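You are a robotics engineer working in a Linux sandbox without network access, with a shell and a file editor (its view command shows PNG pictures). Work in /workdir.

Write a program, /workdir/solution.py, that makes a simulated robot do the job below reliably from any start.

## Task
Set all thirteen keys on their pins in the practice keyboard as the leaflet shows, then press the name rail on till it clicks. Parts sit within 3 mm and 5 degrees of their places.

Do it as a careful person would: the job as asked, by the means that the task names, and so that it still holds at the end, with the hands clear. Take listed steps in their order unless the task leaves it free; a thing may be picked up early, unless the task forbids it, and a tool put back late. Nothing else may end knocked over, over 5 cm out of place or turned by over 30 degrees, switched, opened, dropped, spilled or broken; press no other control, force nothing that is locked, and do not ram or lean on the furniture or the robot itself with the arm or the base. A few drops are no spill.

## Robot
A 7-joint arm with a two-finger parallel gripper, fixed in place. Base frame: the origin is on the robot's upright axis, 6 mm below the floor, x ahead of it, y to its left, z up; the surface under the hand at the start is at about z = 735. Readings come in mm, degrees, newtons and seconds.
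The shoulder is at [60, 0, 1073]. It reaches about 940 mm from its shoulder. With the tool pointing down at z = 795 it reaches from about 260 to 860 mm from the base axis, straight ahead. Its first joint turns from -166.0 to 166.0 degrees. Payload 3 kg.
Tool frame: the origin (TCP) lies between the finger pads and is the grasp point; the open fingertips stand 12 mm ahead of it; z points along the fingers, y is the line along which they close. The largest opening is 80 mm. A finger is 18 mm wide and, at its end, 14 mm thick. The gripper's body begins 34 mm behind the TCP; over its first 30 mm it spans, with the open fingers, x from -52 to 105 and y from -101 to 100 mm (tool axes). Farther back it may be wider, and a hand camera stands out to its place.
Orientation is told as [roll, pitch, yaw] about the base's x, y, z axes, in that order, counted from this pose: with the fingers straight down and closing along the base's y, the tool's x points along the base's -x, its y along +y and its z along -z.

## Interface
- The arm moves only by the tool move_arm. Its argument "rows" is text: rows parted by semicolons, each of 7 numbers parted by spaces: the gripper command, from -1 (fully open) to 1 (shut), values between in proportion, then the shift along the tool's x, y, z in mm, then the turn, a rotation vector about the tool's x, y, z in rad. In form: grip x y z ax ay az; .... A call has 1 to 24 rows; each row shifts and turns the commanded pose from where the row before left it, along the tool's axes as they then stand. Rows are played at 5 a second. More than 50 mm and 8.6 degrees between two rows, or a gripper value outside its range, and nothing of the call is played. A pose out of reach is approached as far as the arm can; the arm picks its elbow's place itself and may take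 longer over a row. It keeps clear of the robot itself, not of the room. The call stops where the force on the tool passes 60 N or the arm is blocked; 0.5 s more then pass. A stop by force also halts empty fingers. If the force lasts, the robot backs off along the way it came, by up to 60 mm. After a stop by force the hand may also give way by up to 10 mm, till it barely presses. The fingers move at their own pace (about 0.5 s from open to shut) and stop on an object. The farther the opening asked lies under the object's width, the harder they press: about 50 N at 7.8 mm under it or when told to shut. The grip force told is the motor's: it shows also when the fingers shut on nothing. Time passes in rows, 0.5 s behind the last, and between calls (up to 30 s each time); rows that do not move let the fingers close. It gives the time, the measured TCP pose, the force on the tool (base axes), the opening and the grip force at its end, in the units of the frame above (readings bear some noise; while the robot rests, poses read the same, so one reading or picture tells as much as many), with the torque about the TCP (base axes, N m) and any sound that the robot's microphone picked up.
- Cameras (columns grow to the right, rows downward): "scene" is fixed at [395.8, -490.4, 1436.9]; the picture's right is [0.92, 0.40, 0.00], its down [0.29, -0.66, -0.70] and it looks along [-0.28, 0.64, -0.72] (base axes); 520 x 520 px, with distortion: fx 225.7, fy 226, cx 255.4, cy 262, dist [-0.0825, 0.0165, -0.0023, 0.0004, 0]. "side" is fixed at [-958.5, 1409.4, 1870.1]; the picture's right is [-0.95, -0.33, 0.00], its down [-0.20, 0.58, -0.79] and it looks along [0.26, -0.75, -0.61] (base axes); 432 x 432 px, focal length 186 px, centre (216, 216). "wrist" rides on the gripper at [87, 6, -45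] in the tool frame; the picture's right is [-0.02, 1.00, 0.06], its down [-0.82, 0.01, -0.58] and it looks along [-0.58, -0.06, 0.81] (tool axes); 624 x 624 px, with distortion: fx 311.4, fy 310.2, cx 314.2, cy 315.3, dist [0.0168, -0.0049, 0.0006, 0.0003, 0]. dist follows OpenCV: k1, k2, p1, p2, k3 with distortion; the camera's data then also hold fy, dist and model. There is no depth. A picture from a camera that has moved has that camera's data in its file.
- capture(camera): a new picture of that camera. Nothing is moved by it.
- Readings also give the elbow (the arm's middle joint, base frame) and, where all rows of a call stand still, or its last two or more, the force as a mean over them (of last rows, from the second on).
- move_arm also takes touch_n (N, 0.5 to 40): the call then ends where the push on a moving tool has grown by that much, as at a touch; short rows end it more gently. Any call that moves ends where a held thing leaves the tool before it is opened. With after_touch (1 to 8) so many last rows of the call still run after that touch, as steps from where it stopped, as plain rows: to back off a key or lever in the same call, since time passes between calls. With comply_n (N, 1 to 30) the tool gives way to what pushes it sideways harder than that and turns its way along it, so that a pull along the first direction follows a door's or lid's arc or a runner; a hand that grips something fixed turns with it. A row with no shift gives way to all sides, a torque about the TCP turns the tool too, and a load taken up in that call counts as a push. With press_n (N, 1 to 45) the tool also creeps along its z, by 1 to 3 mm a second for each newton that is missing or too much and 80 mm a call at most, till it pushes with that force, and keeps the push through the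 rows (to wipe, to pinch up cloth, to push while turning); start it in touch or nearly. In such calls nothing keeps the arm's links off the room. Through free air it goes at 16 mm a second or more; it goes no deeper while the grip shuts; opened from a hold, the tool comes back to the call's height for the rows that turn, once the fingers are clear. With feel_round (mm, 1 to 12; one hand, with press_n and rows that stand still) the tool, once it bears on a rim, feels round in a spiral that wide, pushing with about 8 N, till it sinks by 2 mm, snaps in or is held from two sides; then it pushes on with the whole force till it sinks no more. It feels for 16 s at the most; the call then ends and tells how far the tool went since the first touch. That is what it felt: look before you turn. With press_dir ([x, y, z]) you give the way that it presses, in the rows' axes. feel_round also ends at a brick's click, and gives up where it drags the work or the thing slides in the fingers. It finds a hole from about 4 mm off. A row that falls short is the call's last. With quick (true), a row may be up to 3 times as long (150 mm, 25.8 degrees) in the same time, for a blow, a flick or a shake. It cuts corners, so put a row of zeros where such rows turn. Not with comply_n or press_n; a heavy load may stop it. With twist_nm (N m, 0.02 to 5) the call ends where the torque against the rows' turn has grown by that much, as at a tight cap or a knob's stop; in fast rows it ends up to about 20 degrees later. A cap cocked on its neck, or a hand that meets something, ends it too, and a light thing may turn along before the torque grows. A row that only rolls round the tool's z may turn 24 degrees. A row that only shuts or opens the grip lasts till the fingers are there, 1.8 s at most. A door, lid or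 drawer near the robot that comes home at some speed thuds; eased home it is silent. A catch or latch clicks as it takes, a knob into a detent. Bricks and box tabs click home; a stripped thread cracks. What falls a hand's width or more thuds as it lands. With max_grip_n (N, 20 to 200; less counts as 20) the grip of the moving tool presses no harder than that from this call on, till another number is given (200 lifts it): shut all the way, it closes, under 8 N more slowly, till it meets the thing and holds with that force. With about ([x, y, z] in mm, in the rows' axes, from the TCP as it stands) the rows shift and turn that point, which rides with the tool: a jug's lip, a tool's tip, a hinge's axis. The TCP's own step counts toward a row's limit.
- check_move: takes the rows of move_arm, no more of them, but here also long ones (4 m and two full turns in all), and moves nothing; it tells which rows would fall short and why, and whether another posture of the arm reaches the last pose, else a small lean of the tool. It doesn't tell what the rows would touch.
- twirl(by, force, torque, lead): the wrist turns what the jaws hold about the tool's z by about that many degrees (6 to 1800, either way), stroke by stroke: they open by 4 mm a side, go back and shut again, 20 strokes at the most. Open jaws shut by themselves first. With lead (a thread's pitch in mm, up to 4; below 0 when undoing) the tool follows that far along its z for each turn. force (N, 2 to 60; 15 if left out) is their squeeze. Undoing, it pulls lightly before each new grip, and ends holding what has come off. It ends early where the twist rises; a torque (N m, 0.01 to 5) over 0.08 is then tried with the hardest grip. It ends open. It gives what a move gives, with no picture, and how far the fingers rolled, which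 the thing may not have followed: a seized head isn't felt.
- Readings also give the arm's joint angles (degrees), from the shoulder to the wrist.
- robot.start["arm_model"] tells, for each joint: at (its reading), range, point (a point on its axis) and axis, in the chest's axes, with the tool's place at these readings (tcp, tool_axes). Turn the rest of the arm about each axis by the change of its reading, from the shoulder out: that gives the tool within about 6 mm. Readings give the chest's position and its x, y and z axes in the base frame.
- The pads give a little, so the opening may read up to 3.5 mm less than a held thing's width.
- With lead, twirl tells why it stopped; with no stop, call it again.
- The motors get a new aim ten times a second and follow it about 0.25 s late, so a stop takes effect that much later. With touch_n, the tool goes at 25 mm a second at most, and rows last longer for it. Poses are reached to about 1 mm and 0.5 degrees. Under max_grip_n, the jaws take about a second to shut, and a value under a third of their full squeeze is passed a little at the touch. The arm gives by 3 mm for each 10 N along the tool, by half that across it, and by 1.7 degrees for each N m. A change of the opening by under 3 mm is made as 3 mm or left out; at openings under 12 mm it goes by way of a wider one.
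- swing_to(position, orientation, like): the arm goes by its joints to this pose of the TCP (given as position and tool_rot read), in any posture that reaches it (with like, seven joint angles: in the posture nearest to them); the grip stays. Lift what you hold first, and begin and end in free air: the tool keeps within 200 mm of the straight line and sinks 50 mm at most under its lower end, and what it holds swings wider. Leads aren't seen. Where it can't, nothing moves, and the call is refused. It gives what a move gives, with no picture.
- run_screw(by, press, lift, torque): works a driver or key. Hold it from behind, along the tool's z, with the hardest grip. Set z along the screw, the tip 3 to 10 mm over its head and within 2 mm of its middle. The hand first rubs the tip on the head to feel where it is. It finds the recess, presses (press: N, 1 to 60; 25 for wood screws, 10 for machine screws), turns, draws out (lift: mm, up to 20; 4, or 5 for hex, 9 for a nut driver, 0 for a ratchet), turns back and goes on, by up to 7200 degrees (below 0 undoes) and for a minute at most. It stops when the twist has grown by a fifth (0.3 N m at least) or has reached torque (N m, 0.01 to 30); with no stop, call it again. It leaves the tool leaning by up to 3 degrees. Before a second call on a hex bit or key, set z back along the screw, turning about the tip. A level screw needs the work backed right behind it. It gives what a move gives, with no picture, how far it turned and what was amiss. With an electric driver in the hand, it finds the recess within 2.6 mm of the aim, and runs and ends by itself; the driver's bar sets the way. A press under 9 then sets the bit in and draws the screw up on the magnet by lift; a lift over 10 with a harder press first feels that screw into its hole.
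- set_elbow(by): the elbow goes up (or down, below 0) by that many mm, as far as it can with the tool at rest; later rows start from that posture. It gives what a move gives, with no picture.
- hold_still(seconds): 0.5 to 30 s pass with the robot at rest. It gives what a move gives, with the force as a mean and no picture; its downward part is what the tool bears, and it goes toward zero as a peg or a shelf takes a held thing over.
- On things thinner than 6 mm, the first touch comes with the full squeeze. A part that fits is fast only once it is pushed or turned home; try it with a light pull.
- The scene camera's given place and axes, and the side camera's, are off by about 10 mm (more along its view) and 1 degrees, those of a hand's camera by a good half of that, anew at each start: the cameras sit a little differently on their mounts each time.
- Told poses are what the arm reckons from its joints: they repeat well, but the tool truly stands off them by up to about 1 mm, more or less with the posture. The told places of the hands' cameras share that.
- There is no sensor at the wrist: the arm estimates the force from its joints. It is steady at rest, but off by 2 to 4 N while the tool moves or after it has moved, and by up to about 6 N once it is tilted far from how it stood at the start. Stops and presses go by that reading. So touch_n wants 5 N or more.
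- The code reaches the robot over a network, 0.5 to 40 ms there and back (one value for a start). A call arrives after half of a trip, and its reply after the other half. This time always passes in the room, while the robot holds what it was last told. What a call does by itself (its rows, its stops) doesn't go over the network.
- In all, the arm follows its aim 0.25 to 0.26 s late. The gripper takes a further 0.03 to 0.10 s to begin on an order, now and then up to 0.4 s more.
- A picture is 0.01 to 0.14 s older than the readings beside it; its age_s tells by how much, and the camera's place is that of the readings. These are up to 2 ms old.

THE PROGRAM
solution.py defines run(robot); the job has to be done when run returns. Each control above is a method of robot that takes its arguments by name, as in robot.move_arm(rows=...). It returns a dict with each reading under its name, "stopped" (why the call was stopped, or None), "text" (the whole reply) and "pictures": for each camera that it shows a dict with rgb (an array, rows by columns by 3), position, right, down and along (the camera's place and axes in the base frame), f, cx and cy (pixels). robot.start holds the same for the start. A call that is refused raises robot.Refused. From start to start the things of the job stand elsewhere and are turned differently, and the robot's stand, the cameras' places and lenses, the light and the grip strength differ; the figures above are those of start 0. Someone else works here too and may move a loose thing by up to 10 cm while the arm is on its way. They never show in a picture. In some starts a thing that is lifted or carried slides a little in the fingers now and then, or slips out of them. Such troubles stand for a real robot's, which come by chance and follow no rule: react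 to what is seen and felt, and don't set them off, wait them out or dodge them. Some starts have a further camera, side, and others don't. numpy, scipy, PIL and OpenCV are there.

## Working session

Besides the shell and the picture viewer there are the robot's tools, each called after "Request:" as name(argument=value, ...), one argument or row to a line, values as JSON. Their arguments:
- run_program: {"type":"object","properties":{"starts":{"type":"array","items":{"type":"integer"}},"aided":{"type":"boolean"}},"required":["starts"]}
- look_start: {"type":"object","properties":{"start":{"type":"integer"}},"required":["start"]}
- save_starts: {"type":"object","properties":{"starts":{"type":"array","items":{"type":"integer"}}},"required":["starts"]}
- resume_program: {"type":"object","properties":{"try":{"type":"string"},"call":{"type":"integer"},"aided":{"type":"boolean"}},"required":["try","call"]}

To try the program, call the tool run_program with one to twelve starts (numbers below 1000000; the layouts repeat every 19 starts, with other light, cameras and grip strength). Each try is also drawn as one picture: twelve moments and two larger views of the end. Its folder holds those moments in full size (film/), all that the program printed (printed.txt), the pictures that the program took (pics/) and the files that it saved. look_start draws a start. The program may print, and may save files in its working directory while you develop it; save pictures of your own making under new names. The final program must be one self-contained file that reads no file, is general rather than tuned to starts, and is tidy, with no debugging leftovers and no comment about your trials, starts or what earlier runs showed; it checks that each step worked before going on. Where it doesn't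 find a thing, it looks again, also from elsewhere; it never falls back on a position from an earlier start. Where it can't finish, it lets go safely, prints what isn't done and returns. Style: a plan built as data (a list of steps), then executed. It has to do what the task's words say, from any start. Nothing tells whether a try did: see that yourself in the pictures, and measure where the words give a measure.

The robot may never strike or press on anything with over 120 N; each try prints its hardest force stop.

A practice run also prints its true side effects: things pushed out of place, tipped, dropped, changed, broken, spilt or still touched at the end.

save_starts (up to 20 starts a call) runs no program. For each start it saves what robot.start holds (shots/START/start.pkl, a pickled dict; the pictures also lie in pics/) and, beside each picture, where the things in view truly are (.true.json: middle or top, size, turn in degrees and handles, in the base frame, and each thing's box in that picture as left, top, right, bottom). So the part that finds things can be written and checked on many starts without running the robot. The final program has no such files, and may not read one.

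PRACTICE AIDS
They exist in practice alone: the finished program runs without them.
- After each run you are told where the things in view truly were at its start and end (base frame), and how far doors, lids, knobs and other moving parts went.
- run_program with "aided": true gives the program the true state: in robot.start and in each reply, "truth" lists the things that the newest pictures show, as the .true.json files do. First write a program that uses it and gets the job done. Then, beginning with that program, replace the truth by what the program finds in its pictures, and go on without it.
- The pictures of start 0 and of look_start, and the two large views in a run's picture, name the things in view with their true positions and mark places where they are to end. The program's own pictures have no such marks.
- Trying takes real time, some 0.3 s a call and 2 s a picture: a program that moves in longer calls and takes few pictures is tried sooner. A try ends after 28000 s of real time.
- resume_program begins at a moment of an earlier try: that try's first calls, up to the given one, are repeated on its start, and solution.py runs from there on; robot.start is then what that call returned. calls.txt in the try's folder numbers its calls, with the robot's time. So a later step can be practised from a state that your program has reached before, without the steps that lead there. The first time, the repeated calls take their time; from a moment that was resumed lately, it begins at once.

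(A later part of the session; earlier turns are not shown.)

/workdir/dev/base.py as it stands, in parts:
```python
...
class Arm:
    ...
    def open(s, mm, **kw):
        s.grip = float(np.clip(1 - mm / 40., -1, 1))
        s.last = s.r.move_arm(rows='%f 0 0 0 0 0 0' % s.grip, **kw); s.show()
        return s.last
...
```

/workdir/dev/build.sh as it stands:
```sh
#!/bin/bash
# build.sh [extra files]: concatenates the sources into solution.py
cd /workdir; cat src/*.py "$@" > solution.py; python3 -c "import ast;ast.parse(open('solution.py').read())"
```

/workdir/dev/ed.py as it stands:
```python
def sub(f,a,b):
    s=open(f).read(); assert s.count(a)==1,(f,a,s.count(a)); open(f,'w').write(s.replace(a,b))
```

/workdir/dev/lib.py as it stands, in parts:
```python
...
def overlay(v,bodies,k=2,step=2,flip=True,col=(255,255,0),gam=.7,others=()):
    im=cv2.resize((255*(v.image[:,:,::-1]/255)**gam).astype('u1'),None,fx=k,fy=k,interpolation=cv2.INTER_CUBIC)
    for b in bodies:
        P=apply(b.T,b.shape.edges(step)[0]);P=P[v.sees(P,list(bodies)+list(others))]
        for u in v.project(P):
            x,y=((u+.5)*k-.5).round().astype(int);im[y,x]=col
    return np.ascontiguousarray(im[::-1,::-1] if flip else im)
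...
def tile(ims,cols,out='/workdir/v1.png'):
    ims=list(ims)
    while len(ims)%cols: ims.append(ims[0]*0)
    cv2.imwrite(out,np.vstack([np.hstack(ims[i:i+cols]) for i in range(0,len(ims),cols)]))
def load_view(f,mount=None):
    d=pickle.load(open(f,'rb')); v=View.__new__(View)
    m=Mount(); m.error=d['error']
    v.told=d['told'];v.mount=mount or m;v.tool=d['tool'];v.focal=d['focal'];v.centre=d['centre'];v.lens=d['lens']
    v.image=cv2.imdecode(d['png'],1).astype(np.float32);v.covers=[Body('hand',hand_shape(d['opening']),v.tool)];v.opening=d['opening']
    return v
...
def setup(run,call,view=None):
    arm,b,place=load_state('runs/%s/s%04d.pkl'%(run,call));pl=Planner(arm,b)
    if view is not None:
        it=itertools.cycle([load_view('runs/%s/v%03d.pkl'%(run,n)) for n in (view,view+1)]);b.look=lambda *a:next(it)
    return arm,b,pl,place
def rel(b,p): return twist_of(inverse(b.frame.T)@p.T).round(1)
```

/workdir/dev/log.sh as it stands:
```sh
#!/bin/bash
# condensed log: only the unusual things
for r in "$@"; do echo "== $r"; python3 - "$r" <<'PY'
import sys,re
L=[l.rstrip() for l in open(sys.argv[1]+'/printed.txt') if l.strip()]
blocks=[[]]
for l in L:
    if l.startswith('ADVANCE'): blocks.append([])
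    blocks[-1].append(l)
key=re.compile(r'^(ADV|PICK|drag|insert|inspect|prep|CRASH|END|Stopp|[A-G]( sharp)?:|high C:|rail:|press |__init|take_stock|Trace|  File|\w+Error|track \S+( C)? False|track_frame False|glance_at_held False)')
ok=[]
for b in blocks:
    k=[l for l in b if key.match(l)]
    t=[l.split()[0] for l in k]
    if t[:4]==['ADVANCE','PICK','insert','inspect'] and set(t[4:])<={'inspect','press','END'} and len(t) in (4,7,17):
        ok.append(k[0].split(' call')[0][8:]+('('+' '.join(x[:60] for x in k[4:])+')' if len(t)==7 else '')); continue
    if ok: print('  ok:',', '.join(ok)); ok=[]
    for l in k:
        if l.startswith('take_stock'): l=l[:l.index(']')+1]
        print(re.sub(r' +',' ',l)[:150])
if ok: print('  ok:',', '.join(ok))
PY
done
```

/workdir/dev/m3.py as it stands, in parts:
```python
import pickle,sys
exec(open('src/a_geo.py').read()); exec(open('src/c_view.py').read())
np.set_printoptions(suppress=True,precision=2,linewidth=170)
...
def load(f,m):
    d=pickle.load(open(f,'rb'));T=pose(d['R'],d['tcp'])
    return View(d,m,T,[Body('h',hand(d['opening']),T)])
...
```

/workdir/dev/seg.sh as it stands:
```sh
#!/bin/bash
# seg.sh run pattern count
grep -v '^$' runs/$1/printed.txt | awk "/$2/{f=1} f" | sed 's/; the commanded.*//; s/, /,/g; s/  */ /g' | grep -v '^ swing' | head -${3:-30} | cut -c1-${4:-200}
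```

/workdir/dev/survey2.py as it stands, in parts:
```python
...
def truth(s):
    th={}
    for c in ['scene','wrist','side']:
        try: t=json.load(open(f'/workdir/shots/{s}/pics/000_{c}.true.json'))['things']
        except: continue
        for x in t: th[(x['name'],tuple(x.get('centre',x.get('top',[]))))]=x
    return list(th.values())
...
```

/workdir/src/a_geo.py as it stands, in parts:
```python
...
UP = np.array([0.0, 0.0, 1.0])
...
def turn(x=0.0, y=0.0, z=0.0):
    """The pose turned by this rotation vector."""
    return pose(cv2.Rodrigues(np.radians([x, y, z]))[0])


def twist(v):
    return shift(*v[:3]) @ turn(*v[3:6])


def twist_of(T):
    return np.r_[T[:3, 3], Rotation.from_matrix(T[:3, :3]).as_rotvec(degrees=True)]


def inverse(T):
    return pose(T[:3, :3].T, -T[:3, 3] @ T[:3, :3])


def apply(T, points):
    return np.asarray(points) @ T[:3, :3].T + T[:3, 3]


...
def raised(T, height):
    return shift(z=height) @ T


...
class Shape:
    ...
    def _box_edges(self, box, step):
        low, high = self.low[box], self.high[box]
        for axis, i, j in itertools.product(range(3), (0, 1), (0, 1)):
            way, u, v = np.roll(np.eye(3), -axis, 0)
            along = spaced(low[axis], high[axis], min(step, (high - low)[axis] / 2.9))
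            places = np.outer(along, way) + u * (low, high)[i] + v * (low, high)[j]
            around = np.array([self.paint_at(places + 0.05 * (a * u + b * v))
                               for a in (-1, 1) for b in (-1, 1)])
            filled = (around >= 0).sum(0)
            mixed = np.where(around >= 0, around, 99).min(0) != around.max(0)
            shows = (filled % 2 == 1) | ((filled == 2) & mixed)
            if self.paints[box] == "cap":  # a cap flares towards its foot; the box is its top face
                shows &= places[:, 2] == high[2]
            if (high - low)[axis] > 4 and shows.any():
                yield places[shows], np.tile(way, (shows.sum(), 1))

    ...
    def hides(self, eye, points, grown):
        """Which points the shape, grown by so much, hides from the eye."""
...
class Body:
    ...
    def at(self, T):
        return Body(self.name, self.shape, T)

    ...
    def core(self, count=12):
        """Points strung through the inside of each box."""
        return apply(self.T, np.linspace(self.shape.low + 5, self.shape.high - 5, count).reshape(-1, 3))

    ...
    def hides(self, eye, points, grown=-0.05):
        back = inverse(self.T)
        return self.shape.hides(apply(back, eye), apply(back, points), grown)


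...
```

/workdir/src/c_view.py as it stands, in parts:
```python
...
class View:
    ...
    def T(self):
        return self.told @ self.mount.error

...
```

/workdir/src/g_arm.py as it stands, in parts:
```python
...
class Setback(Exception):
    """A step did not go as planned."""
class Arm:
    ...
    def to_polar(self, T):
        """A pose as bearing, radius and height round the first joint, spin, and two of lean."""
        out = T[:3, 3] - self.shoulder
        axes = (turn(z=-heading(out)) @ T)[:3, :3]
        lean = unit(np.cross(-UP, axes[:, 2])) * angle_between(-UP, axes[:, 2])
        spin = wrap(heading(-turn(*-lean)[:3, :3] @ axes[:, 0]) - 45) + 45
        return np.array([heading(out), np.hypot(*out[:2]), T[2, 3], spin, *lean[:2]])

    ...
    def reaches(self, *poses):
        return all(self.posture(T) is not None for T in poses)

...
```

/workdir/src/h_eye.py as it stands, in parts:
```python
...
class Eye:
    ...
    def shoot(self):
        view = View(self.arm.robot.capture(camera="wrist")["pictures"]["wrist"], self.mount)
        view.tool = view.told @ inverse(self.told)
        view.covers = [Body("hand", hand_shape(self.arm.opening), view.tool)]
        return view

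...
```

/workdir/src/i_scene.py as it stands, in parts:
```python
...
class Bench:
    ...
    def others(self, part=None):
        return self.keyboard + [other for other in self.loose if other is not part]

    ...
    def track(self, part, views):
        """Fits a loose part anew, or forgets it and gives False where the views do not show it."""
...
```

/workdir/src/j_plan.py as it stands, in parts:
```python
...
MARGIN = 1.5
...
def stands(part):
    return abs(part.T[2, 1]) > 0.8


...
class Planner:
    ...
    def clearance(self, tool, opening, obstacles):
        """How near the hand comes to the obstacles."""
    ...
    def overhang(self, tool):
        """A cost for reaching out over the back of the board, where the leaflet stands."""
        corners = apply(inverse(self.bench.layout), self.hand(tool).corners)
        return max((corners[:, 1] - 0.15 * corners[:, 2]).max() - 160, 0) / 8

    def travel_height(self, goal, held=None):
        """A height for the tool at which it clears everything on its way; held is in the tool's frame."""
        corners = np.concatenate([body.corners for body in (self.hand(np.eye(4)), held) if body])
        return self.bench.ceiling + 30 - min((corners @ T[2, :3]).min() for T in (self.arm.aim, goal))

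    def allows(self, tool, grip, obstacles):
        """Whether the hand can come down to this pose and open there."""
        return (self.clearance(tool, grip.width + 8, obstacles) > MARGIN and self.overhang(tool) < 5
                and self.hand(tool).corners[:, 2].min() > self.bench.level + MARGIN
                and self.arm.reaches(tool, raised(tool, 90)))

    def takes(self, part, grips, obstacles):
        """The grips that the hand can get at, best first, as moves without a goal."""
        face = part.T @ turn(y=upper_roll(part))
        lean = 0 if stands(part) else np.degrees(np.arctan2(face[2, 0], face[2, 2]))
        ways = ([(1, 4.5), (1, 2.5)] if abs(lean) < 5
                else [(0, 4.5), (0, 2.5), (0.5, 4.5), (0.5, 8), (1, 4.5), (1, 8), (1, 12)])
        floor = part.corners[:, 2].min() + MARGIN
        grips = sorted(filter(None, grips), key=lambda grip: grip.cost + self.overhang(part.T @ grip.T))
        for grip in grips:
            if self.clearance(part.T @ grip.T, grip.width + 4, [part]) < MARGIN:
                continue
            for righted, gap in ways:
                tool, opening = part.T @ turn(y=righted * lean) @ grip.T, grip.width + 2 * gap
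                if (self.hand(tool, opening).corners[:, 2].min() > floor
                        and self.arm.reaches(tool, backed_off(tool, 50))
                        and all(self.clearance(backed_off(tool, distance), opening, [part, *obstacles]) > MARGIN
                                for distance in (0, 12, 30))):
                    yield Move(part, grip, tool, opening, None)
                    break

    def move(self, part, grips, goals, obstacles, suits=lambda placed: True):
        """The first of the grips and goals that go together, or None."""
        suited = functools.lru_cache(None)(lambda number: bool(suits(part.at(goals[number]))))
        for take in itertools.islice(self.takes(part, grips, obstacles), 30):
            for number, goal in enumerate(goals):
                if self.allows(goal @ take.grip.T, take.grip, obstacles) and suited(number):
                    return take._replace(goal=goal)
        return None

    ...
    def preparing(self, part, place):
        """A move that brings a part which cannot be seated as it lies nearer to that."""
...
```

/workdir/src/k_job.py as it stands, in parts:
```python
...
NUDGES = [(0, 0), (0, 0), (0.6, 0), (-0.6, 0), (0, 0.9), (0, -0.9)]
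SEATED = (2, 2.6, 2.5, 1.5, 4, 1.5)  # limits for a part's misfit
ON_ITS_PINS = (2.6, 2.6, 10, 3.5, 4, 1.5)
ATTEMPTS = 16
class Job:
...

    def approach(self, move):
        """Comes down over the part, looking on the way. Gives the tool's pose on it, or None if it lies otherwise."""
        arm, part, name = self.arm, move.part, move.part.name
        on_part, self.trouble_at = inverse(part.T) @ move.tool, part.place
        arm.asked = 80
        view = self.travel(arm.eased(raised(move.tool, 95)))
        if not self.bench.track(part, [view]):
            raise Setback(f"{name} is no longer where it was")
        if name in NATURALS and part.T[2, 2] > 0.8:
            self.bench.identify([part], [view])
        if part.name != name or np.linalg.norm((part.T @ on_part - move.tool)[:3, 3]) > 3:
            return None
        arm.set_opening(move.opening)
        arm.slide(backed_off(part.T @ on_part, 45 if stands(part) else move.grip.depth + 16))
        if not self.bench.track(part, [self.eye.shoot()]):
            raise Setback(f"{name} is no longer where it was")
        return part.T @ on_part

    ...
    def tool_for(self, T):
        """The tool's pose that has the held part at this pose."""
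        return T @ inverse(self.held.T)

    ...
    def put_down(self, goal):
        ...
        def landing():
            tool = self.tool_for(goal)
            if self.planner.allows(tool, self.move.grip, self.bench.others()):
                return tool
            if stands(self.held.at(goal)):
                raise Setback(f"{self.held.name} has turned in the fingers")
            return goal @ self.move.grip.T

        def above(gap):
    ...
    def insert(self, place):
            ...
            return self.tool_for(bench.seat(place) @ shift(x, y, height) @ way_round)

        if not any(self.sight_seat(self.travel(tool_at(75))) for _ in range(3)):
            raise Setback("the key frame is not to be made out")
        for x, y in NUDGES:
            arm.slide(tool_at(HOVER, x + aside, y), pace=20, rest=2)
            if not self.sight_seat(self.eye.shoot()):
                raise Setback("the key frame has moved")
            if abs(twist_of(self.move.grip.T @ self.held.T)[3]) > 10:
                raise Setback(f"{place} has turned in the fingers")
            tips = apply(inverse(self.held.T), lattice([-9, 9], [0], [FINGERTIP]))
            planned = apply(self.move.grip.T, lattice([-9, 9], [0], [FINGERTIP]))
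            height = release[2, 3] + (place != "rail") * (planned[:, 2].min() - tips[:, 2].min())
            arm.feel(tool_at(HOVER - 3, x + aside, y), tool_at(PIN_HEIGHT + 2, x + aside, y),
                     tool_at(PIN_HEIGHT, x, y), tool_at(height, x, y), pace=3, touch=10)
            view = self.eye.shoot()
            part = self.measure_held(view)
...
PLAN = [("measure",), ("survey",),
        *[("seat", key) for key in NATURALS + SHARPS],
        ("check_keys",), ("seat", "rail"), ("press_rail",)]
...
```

View /workdir/v1.png

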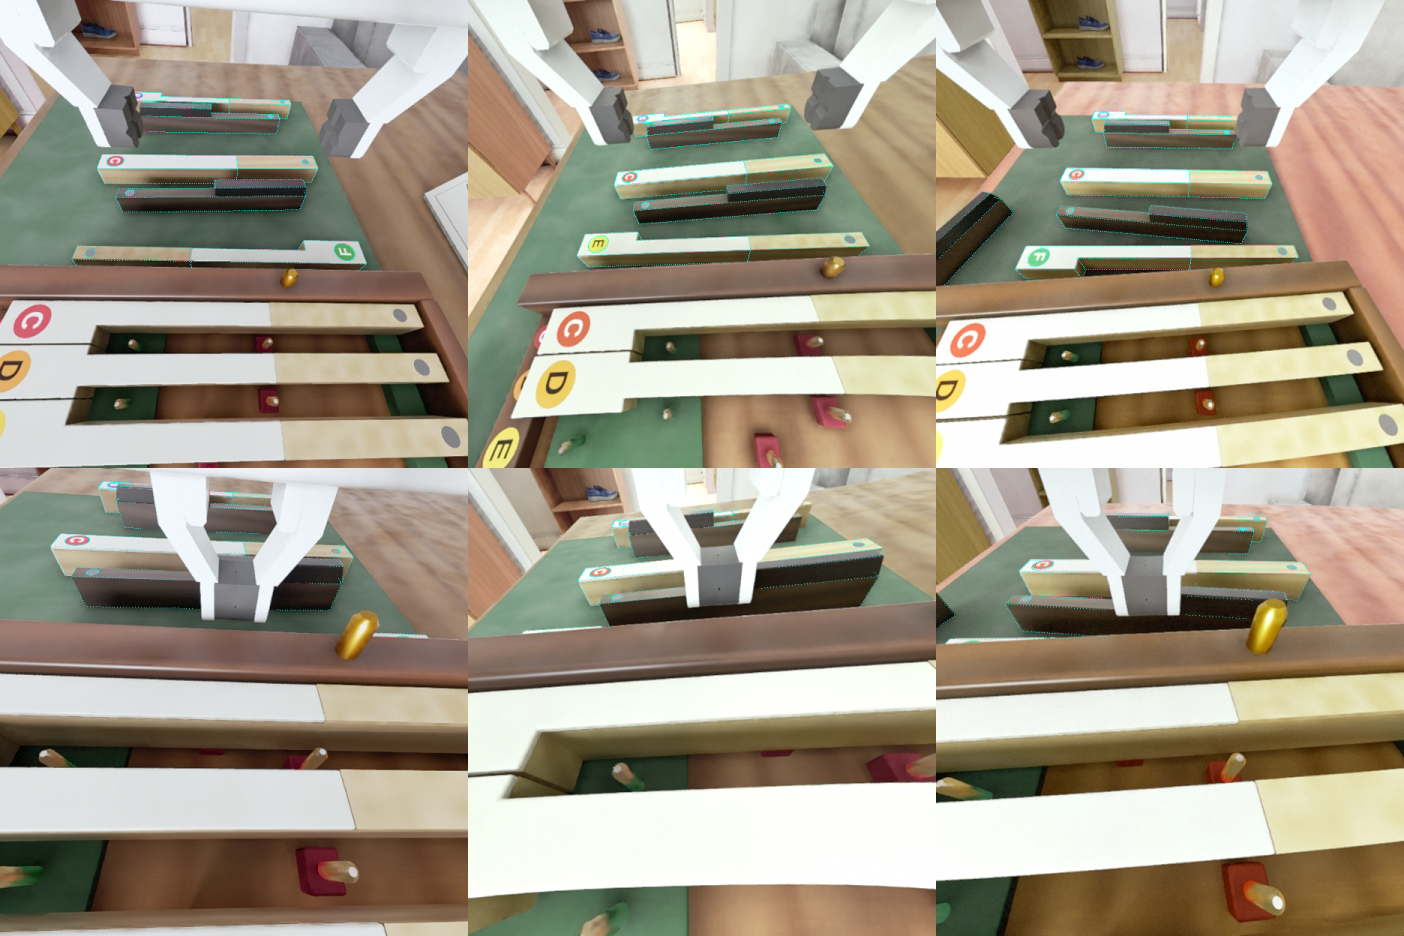

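```bash
cd /workdir && dev/seg.sh 017_start21 'ADVANCE A sharp call 496' 52 | cut -c1-210 | tail -38; cat > /tmp/t1.py <<'E'
exec(open('dev/lib.py').read())
ims=[]
for n in (132,133,134,135,138,139):
    ims.append(cv2.resize(overlay(load_view('runs/017_start21/v%03d.pkl'%n),[],k=1),None,fx=.7,fy=.7,interpolation=cv2.INTER_AREA))
tile(ims,3)
E
python3 /tmp/t1.py
```

```text
 . t778.9 n0 [272.5,394.4,855.9] err [0.2,0.4,0.1,-0.0,0.1,-0.1] F [0.6,-0.6,1.3] op 80.0 0.0 J [70,25,0,118,-22,77,-18] 
 . t779.8 n1 [272.5,394.4,855.8] err [0.2,0.7,-0.0,-0.0,0.1,-0.2] F [0.4,-0.6,1.3] op 80.0 0.0 J [70,25,0,118,-22,77,-18] 
 [view 132]
track sharp True [ 0.28 -0.55 -0.12 -0.03 0.01 -0.03] sure 0.53
 . t781.0 n0 [273.0,395.2,856.1] err [-0.2,-0.2,-0.7,-0.0,0.1,-0.1] F [0.3,-0.7,1.3] op 30.0 0.1 J [70,25,0,118,-22,77,-18] 
 . t782.1 n2 [273.7,394.2,785.6] err [-0.3,-0.3,0.3,0.1,-0.1,-0.1] F [1.7,-2.2,1.1] op 30.0 0.1 J [69,34,0,116,-23,70,-15] 
 [view 133]
track sharp True [ 0.06 -0.2 0.15 -0.03 0.02 -0.02] sure 0.50
 . t783.9 n5 {'touch_n': 7} [273.7,394.3,760.9] err [-0.3,-0.4,-0.1,0.1,-0.1,-0.1] F [-0.3,-2.0,0.8] op 30.0 0.1 J [69,37,0,115,-23,68,-14] 
 . t784.9 n0 [273.8,394.3,760.9] err [-0.3,-0.5,-0.1,0.1,-0.2,-0.1] F [-0.1,-1.9,0.8] op 20.7 36.7 J [69,37,0,115,-23,68,-14] 
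 . t786.0 n3 [273.9,394.2,790.7] err [-0.4,-0.6,0.1,0.0,-0.2,-0.0] F [0.1,-2.0,0.9] op 20.7 36.8 J [69,33,0,117,-23,71,-15] 
 . t792.4 n25 [598.8,56.8,1002.1] err [-0.1,1.0,-0.0,0.2,-0.0,0.3] F [0.2,1.3,-0.3] op 20.7 37.5 J [13,26,-21,95,32,100,-152] 
 . t794.6 n0 [599.3,57.1,1001.8] err [0.3,0.0,0.1,-0.1,-0.1,0.1] F [-1.1,2.2,0.6] op 20.7 36.6 J [-5,24,1,95,25,96,-147] 
 . t795.7 n2 [599.3,58.0,963.5] err [-0.1,-0.2,0.6,-0.0,0.1,0.1] F [-0.8,2.5,1.1] op 20.7 36.7 J [-5,27,1,97,25,92,-149] 
 [view 134]
glance_at_held True [-2.02 0.02 1.89 0.31 -3.5 0.49] sure 0.67 (9.0s)
 . t800.2 n3 [601.5,55.8,916.5] err [0.0,0.1,-0.3,0.1,0.1,-0.1] F [-2.6,1.8,-1.6] op 20.7 37.2 J [-4,29,2,100,23,84,-151] 
 [view 135]
glance_at_held True [-2.69 -0.03 2.02 0.54 -3.18 0.77] sure 0.65 (3.8s)
 . t805.3 n8 {'touch_n': 6} [602.3,55.3,904.6] err [-0.7,-0.0,-1.7,-0.2,-0.1,-0.1] F [-1.4,1.2,3.2] op 20.7 36.6 J [-4,31,2,100,23,84,-151] 
 . t806.5 n0 [602.6,55.1,904.2] err [-0.2,-0.1,-1.6,-0.1,-0.1,-0.1] F [-0.3,0.6,2.0] op 29.6 0.1 J [-4,31,2,100,23,84,-151] 
 . t807.6 n3 [602.2,55.3,948.8] err [-0.2,-0.1,-1.0,-0.2,-0.1,-0.1] F [-1.4,0.3,-1.1] op 29.6 0.1 J [-5,27,2,99,23,88,-150] 
ADVANCE A sharp call 530 view 136
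 . t811.4 n15 [208.5,473.1,1016.5] err [0.3,-0.3,0.2,0.0,-0.1,0.2] F [-1.8,0.4,0.2] op 29.6 0.0 J [24,-17,51,145,-7,28,-127] 
 . t815.0 n0 [208.1,472.9,1016.5] err [-0.2,-0.2,-0.0,-0.1,0.0,-0.1] F [-2.5,0.1,2.1] op 29.6 0.0 J [73,-10,1,144,-31,33,-110] 
 . t815.9 n1 [208.1,472.9,999.9] err [-0.2,-0.3,0.2,-0.1,-0.0,-0.0] F [-0.4,-0.4,1.8] op 29.6 0.0 J [72,-8,2,144,-33,30,-108] 
 [view 136]
 . t822.1 n24 [403.7,285.9,1016.8] err [-0.1,0.3,-0.2,-0.1,0.0,-0.1] F [-0.9,-0.1,0.0] op 29.6 0.0 J [45,-6,-4,132,-1,65,-4] 
 . t823.0 n1 [403.5,285.9,1014.4] err [0.1,0.5,-0.2,-0.1,0.0,-0.1] F [-0.3,0.4,0.4] op 29.6 0.0 J [45,-6,-4,133,-1,65,-4] 
 [view 137]
 . t825.6 n9 [521.6,-11.7,1031.3] err [0.1,-0.7,-0.3,-0.2,-0.0,0.2] F [0.7,1.1,0.6] op 29.6 0.1 J [26,-13,-27,138,-7,54,-10] 
 . t827.9 n0 [521.6,-11.3,1030.9] err [-0.0,-0.1,0.2,-0.0,0.0,0.0] F [1.3,0.9,1.6] op 29.6 0.1 J [-1,-11,0,138,0,53,-16] 
 . t828.8 n1 [521.6,-11.3,1030.9] err [0.0,-0.3,0.1,-0.1,-0.0,0.1] F [1.4,0.8,1.6] op 29.6 0.0 J [-1,-11,0,138,0,53,-16] 
 [view 138]
preparing (17.0s)
PICK sharp grip [0.0,69.6,1.7,100.8,-100.8,41.8] w 11.7 d 18.0 cost 0.5 op 20.7 polar [ 6. 530. 905. 42. 30. -33.] goal [300.0,-20.0,16.6,0.0,0.0,-60.0]
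 . t832.0 n8 [586.1,59.2,1009.6] err [0.0,0.1,-0.1,0.1,-0.2,0.0] F [-1.8,-0.7,-1.3] op 80.0 0.0 J [19,-5,-15,141,74,30,-108] 
 . t833.9 n0 [586.2,59.3,1009.5] err [-0.0,0.0,0.1,0.2,-0.1,0.1] F [-1.5,0.7,-0.9] op 80.0 0.0 J [8,-5,-5,141,74,31,-108] 
```

View /workdir/v1.png

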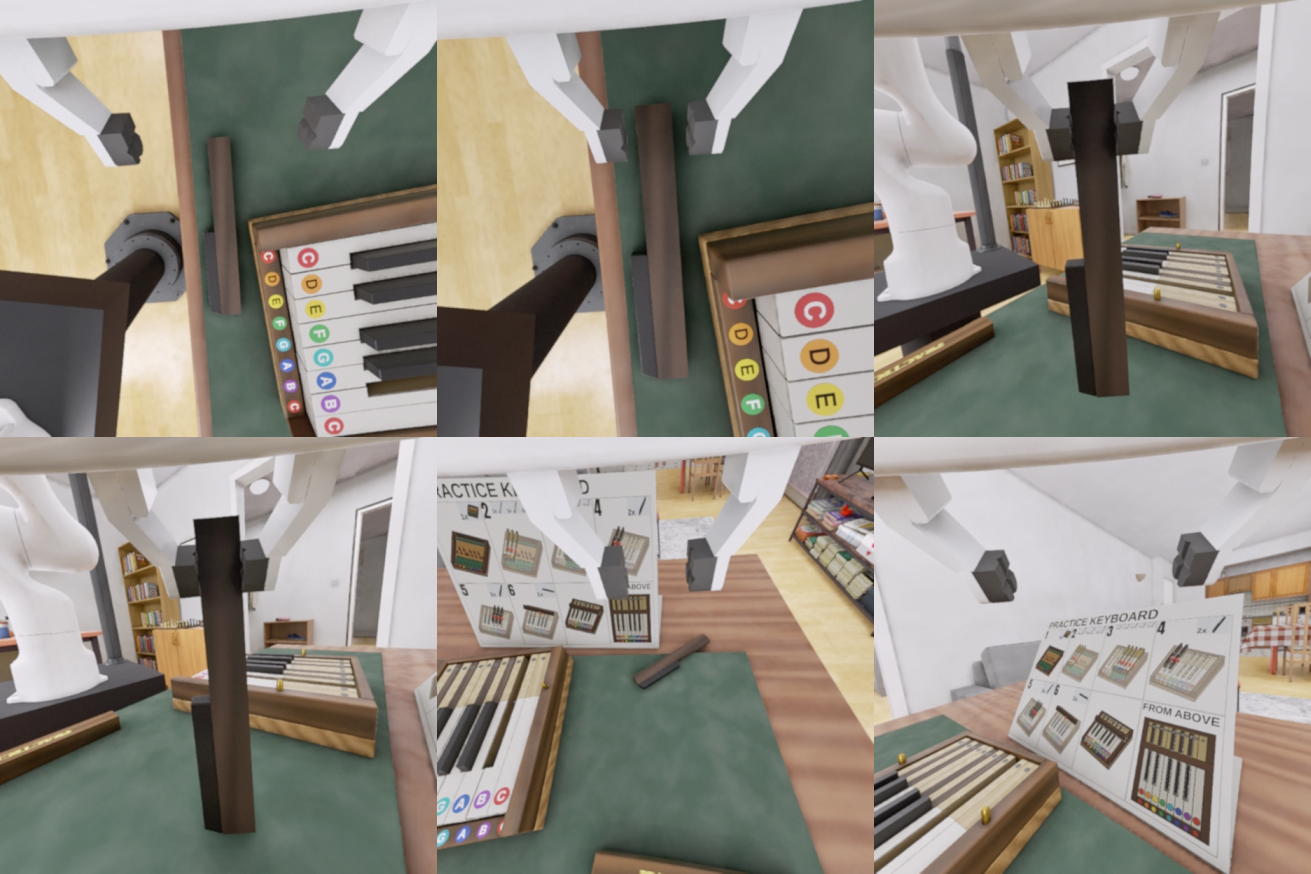

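```bash
cd /workdir && cat > /tmp/t1.py <<'E'
exec(open('dev/lib.py').read())
A=pickle.load(open('runs/017_start21/truth.pkl','rb'))
last=None
for c,n,t in A:
    if 515<c<545:
        x=[{k:v for k,v in e.items() if k in('centre','tilt','yaw','size','up','axes')} for e in t if e['name'].startswith('sharp') and not (470<e['centre'][0]<520 and e['centre'][2]>785 and e['centre'][2]<792)]
        if x!=last: print(c,n,x)
        last=x
print([e for e in t if e['name'].startswith('sharp')][0])
E
python3 /tmp/t1.py; grep -n "glance_at_held\|^PICK" runs/017_start21/printed.txt | tail -42 | head -24| cut -c1-150
```

```text
516 133 [{'centre': [282.0, 325.0, 749.0], 'size': [12.0, 183.0, 33.0], 'yaw': 170.0, 'tilt': 90}]
518 134 [{'centre': [282.0, 325.0, 749.0], 'size': [12.0, 183.0, 33.0], 'yaw': 11.0, 'tilt': 90}]
519 134 [{'centre': [282.0, 325.0, 773.0], 'size': [12.0, 183.0, 33.0], 'yaw': -78.0, 'tilt': 90}]
520 134 [{'centre': [557.0, 82.0, 934.0], 'size': [12.0, 183.0, 33.0], 'yaw': -42.0, 'tilt': 84}]
521 134 [{'centre': [582.0, 64.0, 933.0], 'size': [12.0, 183.0, 33.0], 'yaw': -42.0, 'tilt': 90}]
524 134 [{'centre': [582.0, 65.0, 894.0], 'size': [12.0, 183.0, 33.0], 'yaw': -42.0, 'tilt': 90}]
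526 135 [{'centre': [588.0, 60.0, 846.0], 'size': [12.0, 183.0, 33.0], 'yaw': -41.0, 'tilt': 90}]
528 136 [{'centre': [588.0, 60.0, 835.0], 'size': [12.0, 183.0, 33.0], 'yaw': -40.0, 'tilt': 90}]
529 136 [{'centre': [603.0, 47.0, 833.0], 'size': [12.0, 183.0, 33.0], 'yaw': -40.0, 'tilt': 90}]
530 136 [{'centre': [669.0, -4.0, 749.0], 'size': [12.0, 183.0, 33.0], 'yaw': 152.0, 'tilt': 90}]
{'name': 'sharp key', 'centre': [487.0, 327.0, 789.0], 'size': [12.0, 183.0, 33.0], 'yaw': -71.0, 'tilt': 0, 'foot_top_z': [772.0, 805.0]}
805:glance_at_held True [ 0.41 -0.01  0.7   0.13 -2.92 -0.14] sure 0.63 (2.7s)
843:PICK sharp grip [-11.7, -69.6, -0.0, 41.8, 100.8, 100.8] w 33.0 d 9.0 cost 6.8 op 42.0 polar [  5. 560. 760. 132. -33. -30.] goal [360.0, 0.0, 91.
891:PICK sharp grip [-11.7, -69.6, -0.0, 41.8, 100.8, 100.8] w 33.0 d 9.0 cost 6.8 op 42.0 polar [  5. 557. 760. 134. -32. -32.] goal [360.0, 0.0, 91.
906:glance_at_held True [ 0.16  0.01  0.15 -0.14  0.28  0.84] sure 0.69 (5.9s)
911:glance_at_held True [ 0.64  0.09 -0.05  0.01  0.08  0.95] sure 0.66 (2.8s)
914:glance_at_held True [ 1.61  0.12 -0.35  0.09 -0.38  1.02] sure 0.61 (4.6s)
952:PICK sharp grip [-11.7, -69.6, -0.0, 41.8, 100.8, 100.8] w 33.0 d 9.0 cost 6.8 op 42.0 polar [  5. 558. 760. 134. -32. -31.] goal [360.0, 0.0, 91.
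967:glance_at_held True [-0.67 -0.09  0.12  0.22  0.6   0.11] sure 0.72 (2.6s)
972:glance_at_held True [ 0.07 -0.02 -0.15  0.1   0.29 -0.02] sure 0.68 (4.5s)
975:glance_at_held True [ 0.84  0.01 -0.39 -0.01 -0.08 -0.15] sure 0.64 (2.6s)
1013:PICK sharp grip [-11.7, -69.6, -0.0, 41.8, 100.8, 100.8] w 33.0 d 9.0 cost 6.8 op 42.0 polar [  5. 559. 760. 134. -32. -31.] goal [360.0, 0.0, 91
1028:glance_at_held True [-1.16  0.04  0.41 -0.24  0.43  0.79] sure 0.70 (2.8s)
1033:glance_at_held True [-0.41  0.11  0.15 -0.22  0.11  0.78] sure 0.67 (2.6s)
1036:glance_at_held True [ 0.29  0.12 -0.06 -0.22 -0.23  0.76] sure 0.64 (2.7s)
1074:PICK sharp grip [-11.7, -69.6, -0.0, 41.8, 100.8, 100.8] w 33.0 d 9.0 cost 6.8 op 42.0 polar [  5. 555. 760. 136. -31. -32.] goal [360.0, 0.0, 91
1089:glance_at_held True [-1.37 -0.02  0.62  0.18  0.43  0.2 ] sure 0.70 (2.6s)
1094:glance_at_held True [-0.95  0.03  0.43  0.12  0.26  0.11] sure 0.67 (2.5s)
1097:glance_at_held True [ 0.35  0.07  0.08 -0.02 -0.35 -0.05] sure 0.64 (2.5s)
1135:PICK sharp grip [-11.7, -69.6, -0.0, 41.8, 100.8, 100.8] w 33.0 d 9.0 cost 6.8 op 42.0 polar [  5. 556. 760. 136. -31. -32.] goal [360.0, 0.0, 91
1150:glance_at_held True [-0.74  0.    0.64  0.05  0.62  0.28] sure 0.71 (2.5s)
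1155:glance_at_held True [ 0.16  0.06  0.34 -0.15  0.18  0.07] sure 0.66 (2.5s)
1158:glance_at_held True [ 0.6   0.05  0.11 -0.24  0.04 -0.01] sure 0.64 (2.6s)
1196:PICK sharp grip [-11.7, -69.6, -0.0, 41.8, 100.8, 100.8] w 33.0 d 9.0 cost 6.8 op 42.0 polar [  5. 556. 760. 135. -32. -32.] goal [360.0, 0.0, 91
1211:glance_at_held True [-0.5  -0.02 -0.5  -0.07  0.16  0.49] sure 0.70 (2.8s)
```

```bash
cd /workdir && dev/seg.sh 017_start4 'ADVANCE G call 173' 150 | grep -v '^ \. ' | cut -c1-190 | head -50; cat > /tmp/t1.py <<'E'
exec(open('dev/lib.py').read())
ims=[]
arm,b,pl,place=setup('017_start4',173)
G=[p for p in b.loose if p.name=='G'][0]
for n,g in ((53,[-5.7, -20.0, 0.0, -69.3, 69.3, -69.3]),(60,[-7.5, 95.3, 0.0, -41.8, 100.8, -100.8])):
    v=load_view('runs/017_start4/v%03d.pkl'%n)
    ims.append(overlay(v,[G.at(v.tool@inverse(twist(g)))],k=1,col=(0,0,255)))
tile(ims,2)
E
python3 /tmp/t1.py
```

```text
ADVANCE G call 173 view 48
 [view 48]
 [view 49]
 [view 50]
preparing (42.9s)
PICK G grip [-5.7,-20.0,0.0,-69.3,69.3,-69.3] w 21.5 d 14.0 cost 0.0 op 30.5 polar [-38. 569. 741. 46. -1. 1.] goal [300.0,-140.0,11.0,69.3,69.3,-69.3]
 [view 51]
track G True [ 0.2 -0.05 -0.65 0.08 0.58 -0.38] sure 0.75
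 [view 52]
track G True [ 0.18 -0.27 0.21 -0.02 0.21 -0.1 ] sure 0.74
 [view 53]
glance_at_held False [0. 0. 0. 0. 0. 0.] sure 0.40 (4.1s)
 [view 54]
glance_at_held False [0. 0. 0. 0. 0. 0.] sure 0.37 (3.9s)
ADVANCE G call 202 view 55
 [view 55]
 [view 56]
 [view 57]
preparing (18.5s)
PICK G grip [-7.5,95.3,0.0,-41.8,100.8,-100.8] w 21.5 d 15.0 cost 1.2 op 30.5 polar [-41. 401. 753. -51. 35. 28.] goal [400.0,20.0,117.3,69.3,69.3,69.3]
 [view 58]
track G True [ 0.34 -0.34 0.23 -0.18 -0.01 -0.06] sure 0.67
 [view 59]
track G True [ 0.2 -0.65 -0.02 0.02 -0.01 -0.35] sure 0.50
 [view 60]
glance_at_held False [-0. 0. 0. 0. 0. 0.] sure 0.17 (8.0s)
 [view 61]
glance_at_held False [-0. 0. 0. 0. 0. 0.] sure 0.17 (5.4s)
ADVANCE G call 237 view 62
 [view 62]
 [view 63]
 [view 64]
preparing (17.9s)
PICK G grip [-1.7,95.3,7.6,100.8,-100.8,41.8] w 12.0 d 18.0 cost 0.5 op 21.0 polar [-31. 539. 946. 119. 39. 22.] goal [300.0,-140.0,10.8,0.0,0.0,-90.0]
 [view 65]
track G True [ 1.13 0.61 -1.79 -0.06 -0.12 0.26] sure 0.57
 [view 66]
track G True [-0.29 0.54 1.58 -0.02 0.76 -0.01] sure 0.62
 [view 67]
glance_at_held True [-0.11 -0.13 -0.67 -0.23 -0.34 -0.33] sure 0.69 (8.0s)
 [view 68]
glance_at_held True [-0.12 -0.11 -0.68 -0.27 -0.43 -0.38] sure 0.70 (10.2s)
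ADVANCE G call 275 view 69
PICK G grip [-1.7,-40.0,17.3,-127.3,127.3,0.0] w 12.0 d 5.5 cost 0.0 op 21.0 polar [-23. 334. 761. -69. -0. -0.] goal [11.4,3.9,47.4,0.0,0.0,0.0]
 [view 69]
track G True [ 0.39 -0.59 0.67 -0.07 0.03 0.01] sure 0.76
 [view 70]
track G True [-0.14 -0.42 -0.21 -0.07 0.36 0. ] sure 0.76
 [view 71]
glance_at_held True [-1.16 -0.11 -0.31 -0.38 -0.14 -0.03] sure 0.69 (6.0s)
```

View /workdir/v1.png

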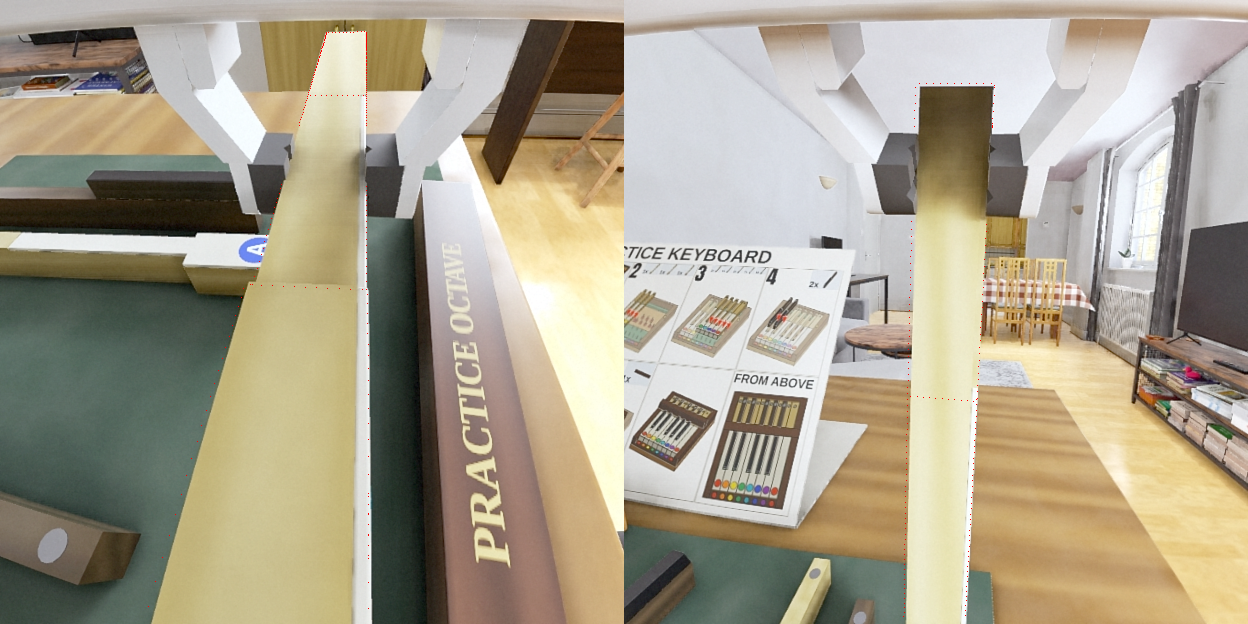

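```bash
cd /workdir && sed -i 's/for n in (view,view+1)\]/for n in (view,view+1,view+2)]/' dev/lib.py && cat > /tmp/t1.py <<'E'
exec(open('dev/lib.py').read())
arm,b,pl,place=setup('017_start21',663,168)
part=[p for p in b.loose if p.name=='sharp'][0]
print(rel(b,part))
t=time.time();m=pl.preparing(part,place)
print(m.part.name,twist_of(m.grip.T),m.grip.width,m.opening,arm.to_polar(m.tool),twist_of(inverse(b.layout)@m.goal),time.time()-t)
for a in (-3,-1,0,1,3):
    tool=m.goal@m.grip.T@turn(y=a)
    print(a,arm.to_polar(tool),pl.clearance(tool,m.grip.width+8,b.others(part)),pl.overhang(tool),arm.reaches(tool),arm.reaches(raised(tool,90)))
E
python3 /tmp/t1.py
```

```text
[324.   97.2   5.4  46.9  82.2 -45.8]
sharp [-11.69 -69.55  -0.05  41.77 100.84 100.84] 33.016462215521855 42.016462215521855 [  4.63 557.3  759.76 134.47 -32.14 -31.55] [360.     0.    91.55 -52.38  90.73 -90.73] 2.334306478500366
-3 [ -7.19 542.76 903.83 175.63   3.65  47.86] 100.0 6.1274874344456265 True True
-1 [ -7.19 542.76 903.83 175.63   3.5   45.87] 100.0 5.368800495527374 True True
0 [ -7.19 542.76 903.83 175.63   3.42  44.87] 100.0 4.978577541729482 True True
1 [ -7.19 542.76 903.83 175.63   3.35  43.87] 100.0 4.5812593534666775 True True
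3 [ -7.19 542.76 903.83 175.63   3.2   41.88] 100.0 3.7658235058336835 True True
```

```bash
cd /workdir && python3 - <<'E'
exec(open('dev/ed.py').read())
sub('src/a_geo.py','''            shows = (filled % 2 == 1) | ((filled == 2) & mixed)
            if self.paints[box] == "cap":  # a cap flares towards its foot; the box is its top face
                shows &= places[:, 2] == high[2]
''','''            on_top = places[:, 2] == high[2]
            shows = (filled % 2 == 1) | ((filled == 2) & mixed & on_top)
            if self.paints[box] == "cap":  # a cap flares towards its foot; the box is its top face
                shows &= on_top
''')
sub('src/j_plan.py','''    def travel_height(''','''    def hidden(self, part, tool, obstacles):
        """The share of the part that the obstacles hide from the camera."""
        eye, points = apply(tool, self.camera), part.core(5) + 5 * UP
        return np.any([body.hides(eye, points) for body in obstacles], axis=0).mean()

    def travel_height(''')
sub('src/j_plan.py','''> MARGIN and self.overhang(tool) < 5
''','''> MARGIN
''')
sub('src/j_plan.py','''        grips = sorted(filter(None, grips), key=lambda grip: grip.cost + self.overhang(part.T @ grip.T))
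''','''        grips = sorted(filter(None, grips), key=lambda grip: grip.cost + self.overhang(part.T @ grip.T)
                       + 6 * self.hidden(part, raised(part.T @ grip.T, 20), obstacles))
''')
sub('src/j_plan.py','''                if self.allows(goal @ take.grip.T, take.grip, obstacles) and suited(number):
''','''                tool, plays = goal @ take.grip.T, (-4, 4) if stands(part.at(goal)) else (0,)
                if (self.overhang(tool) < 5
                        and all(self.allows(tool @ turn(y=play), take.grip, obstacles) for play in plays)
                        and suited(number)):
''')
sub('src/k_job.py','''        if not self.bench.track(part, [self.eye.shoot()]):
            raise Setback(f"{name} is no longer where it was")
''','''        in_sight = self.planner.hidden(part, arm.aim, self.bench.others(part)) < 0.4
        if in_sight and not self.bench.track(part, [self.eye.shoot()]):
            raise Setback(f"{name} is no longer where it was")
''')
sub('src/k_job.py','''            tool = self.tool_for(goal)
            if self.planner.allows(tool, self.move.grip, self.bench.others()):
                return tool
            if stands(self.held.at(goal)):
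                raise Setback(f"{self.held.name} has turned in the fingers")
            return goal @ self.move.grip.T
''','''            tool = self.tool_for(goal)
            allowed = self.planner.allows(tool, self.move.grip, self.bench.others())
            if stands(self.held.at(goal)) and (not allowed or self.turned() > (8 if self.held.name == "rail" else 1.5)):
                raise Setback(f"{self.held.name} has turned in the fingers")
            return tool if allowed else goal @ self.move.grip.T
''')
sub('src/k_job.py','''    def approach(''','''    def turned(self):
        """How far the held part has turned between the pads."""
        return abs(twist_of(self.held.T @ self.move.grip.T)[4])

    def approach(''')
sub('src/k_job.py','if abs(twist_of(self.move.grip.T @ self.held.T)[3]) > 10:','if self.turned() > 10:')
sub('src/k_job.py','SEATED = (2, 2.6, 2.5, 1.5, 4, 1.5)','SEATED = (2, 2.8, 2.5, 2, 4, 1.5)')
sub('src/k_job.py','ON_ITS_PINS = (2.6, 2.6,','ON_ITS_PINS = (2.6, 2.8,')
E
cat > /tmp/two.py <<'E'

PLAN[2:] = []
E
python3 dev/resume.py runs/017_start21 496 /tmp/two.py
```

```text
(no output)
```

Request:
resume_program(
  try="017_start21",
  call=496,
  aided=true,
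)

```text
start 21: the program ran to its end; ended at 1231 s after 316 calls; force stops 0; side effects: none; picture: runs/018_start21/film.png
truly, at the start (base frame, mm): key frame middle [473.0, 276.0, 777.0], turned -72.0 degrees; red dot key middle [539.0, 11.0, 754.0], turned -79.0 degrees; orange dot key middle [451.0, 425.0, 754.0], turned -70.0 degrees; yellow dot key middle [427.0, 586.0, 754.0], turned 100.0 degrees; green dot key middle [261.0, 459.0, 754.0], turned -167.0 degrees; teal dot key middle [566.0, -130.0, 754.0], turned -79.0 degrees; blue dot key middle [634.0, -21.0, 754.0], turned 97.0 degrees; purple dot key middle [519.0, 125.0, 754.0], turned 103.0 degrees; wide red dot key middle [437.0, 537.0, 754.0], turned -79.0 degrees; sharp key middle [447.0, 490.0, 760.0], turned -79.0 degrees; sharp key middle [530.0, 58.0, 760.0], turned 101.0 degrees; sharp key middle [419.0, 633.0, 760.0], turned -79.0 degrees; sharp key middle [558.0, -84.0, 760.0], turned -79.0 degrees; sharp key middle [298.0, 255.0, 760.0], turned 23.0 degrees; name rail middle [376.0, -67.0, 754.0], turned 96.0 degrees; keyboard project board middle [453.0, 267.0, 739.0], turned -79.0 degrees
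truly, at the end (base frame, mm): key frame middle [473.0, 276.0, 777.0], turned -72.0 degrees; red dot key middle [452.0, 353.0, 783.0], turned -72.0 degrees; orange dot key middle [459.0, 331.0, 783.0], turned -71.0 degrees; yellow dot key middle [466.0, 310.0, 783.0], turned -71.0 degrees; green dot key middle [474.0, 288.0, 783.0], turned -71.0 degrees; teal dot key middle [481.0, 266.0, 783.0], turned -72.0 degrees; blue dot key middle [488.0, 245.0, 783.0], turned -72.0 degrees; purple dot key middle [495.0, 223.0, 783.0], turned -72.0 degrees; wide red dot key middle [502.0, 201.0, 783.0], turned -72.0 degrees; sharp key middle [487.0, 327.0, 789.0], turned -71.0 degrees; sharp key middle [478.0, 352.0, 789.0], turned -71.0 degrees; sharp key middle [508.0, 263.0, 789.0], turned -72.0 degrees; sharp key middle [499.0, 288.0, 789.0], turned -71.0 degrees; sharp key middle [516.0, 238.0, 789.0], turned -72.0 degrees; name rail middle [376.0, -67.0, 754.0], turned 96.0 degrees; keyboard project board middle [453.0, 267.0, 739.0], turned -79.0 degrees
```

```bash
cd /workdir; grep -v '^ *\. \|^$\|\[view\|swing' runs/018_start21/printed.txt | cut -c1-170 | head -50; echo; dev/log.sh runs/017_start21 | tail -22 | cut -c1-170
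```

```text
ADVANCE A sharp call 496 view 0
preparing (17.4s)
PICK sharp grip [11.7, 69.6, -5.8, 84.9, -35.2, -35.2] w 21.4 d 9.0 cost 2.8 op 30.4 polar [ 62. 448. 761.  40. -29.  34.] goal [240.0, 40.0, 91.6, 87.8, 23.5, 23.5]
track sharp True [ 0.25 -0.59  0.24 -0.04  0.01 -0.04] sure 0.54
track sharp True [ 0.15 -0.23 -0.1  -0.04  0.02 -0.02] sure 0.50
glance_at_held True [-2.07  0.07  1.6   0.53 -3.76  0.43] sure 0.67 (2.6s)
A sharp: sharp has turned in the fingers
glance_at_held True [-2.01 -0.04  1.44  0.67 -3.74  0.65] sure 0.52 (2.6s)
glance_at_held True [-1.02 -0.01  1.04  0.6  -4.07  0.57] sure 0.49 (2.7s)
track sharp True [-0.29  0.47 -0.54  0.03  0.01  0.09] sure 0.57
take_stock missing [] [('rail', [295, -200, 10, -77, -62, -78]), ('sharp', [-106, -165, 5, 65, -72, 64])] (0.1s)
ADVANCE A sharp call 556 view 13
preparing (17.7s)
PICK sharp grip [11.7, 69.6, -5.8, 84.9, -35.2, -35.2] w 21.4 d 9.0 cost 2.8 op 30.4 polar [ 62. 448. 760.  40. -29.  34.] goal [240.0, 40.0, 91.6, 87.8, 23.5, 23.5]
track sharp True [ 0.34 -0.32  0.12 -0.01  0.02  0.01] sure 0.54
track sharp True [ 0.18 -0.12  0.15 -0.02  0.02 -0.04] sure 0.49
glance_at_held True [-1.53  0.04  1.65  0.4  -2.    0.52] sure 0.67 (2.6s)
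A sharp: sharp has turned in the fingers
glance_at_held True [-1.22 -0.01  1.42  0.56 -2.04  0.71] sure 0.52 (2.5s)
glance_at_held True [-0.1  -0.01  1.03  0.45 -2.51  0.6 ] sure 0.54 (2.6s)
track sharp True [-0.39  0.68 -0.26  0.14 -0.59 -0.06] sure 0.57
take_stock missing [] [('rail', [295, -200, 10, -77, -62, -78]), ('sharp', [-107, -164, 5, 65, -73, 63])] (0.1s)
ADVANCE A sharp call 616 view 26
preparing (21.7s)
PICK sharp grip [11.7, 69.6, -5.8, 84.9, -35.2, -35.2] w 21.4 d 9.0 cost 2.8 op 30.4 polar [ 62. 449. 760.  40. -29.  34.] goal [240.0, 40.0, 91.6, 87.8, 23.5, 23.5]
track sharp True [ 0.32 -0.29  0.19 -0.03  0.02  0.03] sure 0.51
track sharp True [ 0.22  0.09  0.21 -0.06  0.02 -0.03] sure 0.50
A sharp: the arm stopped: stopped in row 3: the held thing left the tool; the commanded pose is now the measured one
track rail True [-0.05 -0.28  0.38  0.04  2.03  0.18] sure 0.69
take_stock missing [] [('rail', [294, -199, 10, -76, -61, -79]), ('sharp', [-109, -164, 6, 65, -72, 64])] (1.2s)
ADVANCE A sharp call 671 view 36
preparing (18.5s)
PICK sharp grip [11.7, 69.6, -5.8, 84.9, -35.2, -35.2] w 21.4 d 9.0 cost 2.8 op 30.4 polar [ 62. 451. 761.  40. -29.  34.] goal [-200.0, -60.0, 91.6, 69.3, 69.3, 69.3]
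track sharp True [ 0.23 -0.25  0.28  0.06  0.02 -0.03] sure 0.55
track sharp True [ 0.13 -0.25 -0.1  -0.08  0.02  0.  ] sure 0.49
glance_at_held True [-1.89 -0.02  1.47  0.35  0.59  0.45] sure 0.70 (2.6s)
glance_at_held True [-2.31 -0.04  1.56  0.72  0.79  0.81] sure 0.68 (2.6s)
ADVANCE A sharp call 705 view 43
preparing (18.0s)
PICK sharp grip [0.0, 69.6, 1.7, 100.8, -100.8, 41.8] w 11.7 d 18.0 cost 0.5 op 20.7 polar [ 57. 533. 905.  52.  35. -28.] goal [300.0, 20.0, 16.6, -0.0, -0.0, -90.0]
track sharp True [-0.03 -0.53  0.61  0.03  0.83  0.06] sure 0.61
track sharp True [ 0.13 -0.17 -0.58 -0.02 -0.56  0.13] sure 0.65
glance_at_held True [-0.06 -0.1   0.76  0.6  -0.51  0.36] sure 0.62 (3.1s)
glance_at_held True [-0.07 -0.14  0.71  0.78 -0.54  0.51] sure 0.58 (3.2s)
ADVANCE A sharp call 740 view 50
PICK sharp grip [0.0, -40.0, 23.0, -127.3, 127.3, 0.0] w 10.2 d 5.5 cost 0.0 op 19.2 polar [  4. 516. 782. -76.   0.   0.] goal [49.1, 29.4, 53.0, 0.0, 0.0, 0.0]
track sharp True [-0.73 -0.14 -0.09  0.18 -0.28 -0.25] sure 0.50
track sharp True [ 0.35  0.44 -0.3   0.15 -0.37  0.14] sure 0.52
glance_at_held True [-0.17  0.13  0.06  1.74  0.11 -0.08] sure 0.56 (2.9s)
track_frame True [ 0.03  0.21 -0.14  0.    0.    0.05] share 0.74

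A sharp: sharp has turned in the fingers
take_stock missing []
ADVANCE A sharp call 981 view 246
preparing (17.7s)
PICK sharp grip [-11.7, -69.6, -0.0, 41.8, 100.8, 100.8] w 33.0 d 9.0 cost 6.8 op 42.0 polar [ 5. 556. 760. 135. -32. -32.] goal [360.0, 0.0, 91.6, -5
A sharp: sharp has turned in the fingers
take_stock missing []
ADVANCE A sharp call 1034 view 259
preparing (17.8s)
PICK sharp grip [-11.7, -69.6, -0.0, 41.8, 100.8, 100.8] w 33.0 d 9.0 cost 6.8 op 42.0 polar [ 5. 557. 760. 134. -32. -31.] goal [360.0, 0.0, 91.6, -5
ADVANCE A sharp call 1068 view 266
preparing (19.2s)
PICK sharp grip [0.0, -69.6, 13.3, -100.8, -100.8, -41.8] w 11.7 d 18.0 cost 4.5 op 20.7 polar [ -9. 530. 904. 87. 45. -2.] goal [280.0, -40.0, 16.6, 
ADVANCE A sharp call 1104 view 273
PICK sharp grip [0.0, -40.0, 23.0, -127.3, 127.3, 0.0] w 10.2 d 5.5 cost 0.0 op 19.2 polar [ -5. 457. 782. 84. 0. -0.] goal [49.1, 29.4, 53.0, 0.0, 0.
A sharp: the arm stopped: stopped in row 4: the held thing left the tool; the commanded pose is now the measured one
take_stock missing []
ADVANCE A sharp call 1146 view 285
inspect A sharp [ 1.48 -0.76 -1.02 0.51 -5.57 0.17] sure 0.57 TRUE sharp key d [-1.27 -0.6 1.14] tilt 0
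A sharp: no way to take hold of sharp
Stopped: A sharp could not be seated. Not done: seat A sharp; check_keys; seat rail; press_rail
END real 2335
```

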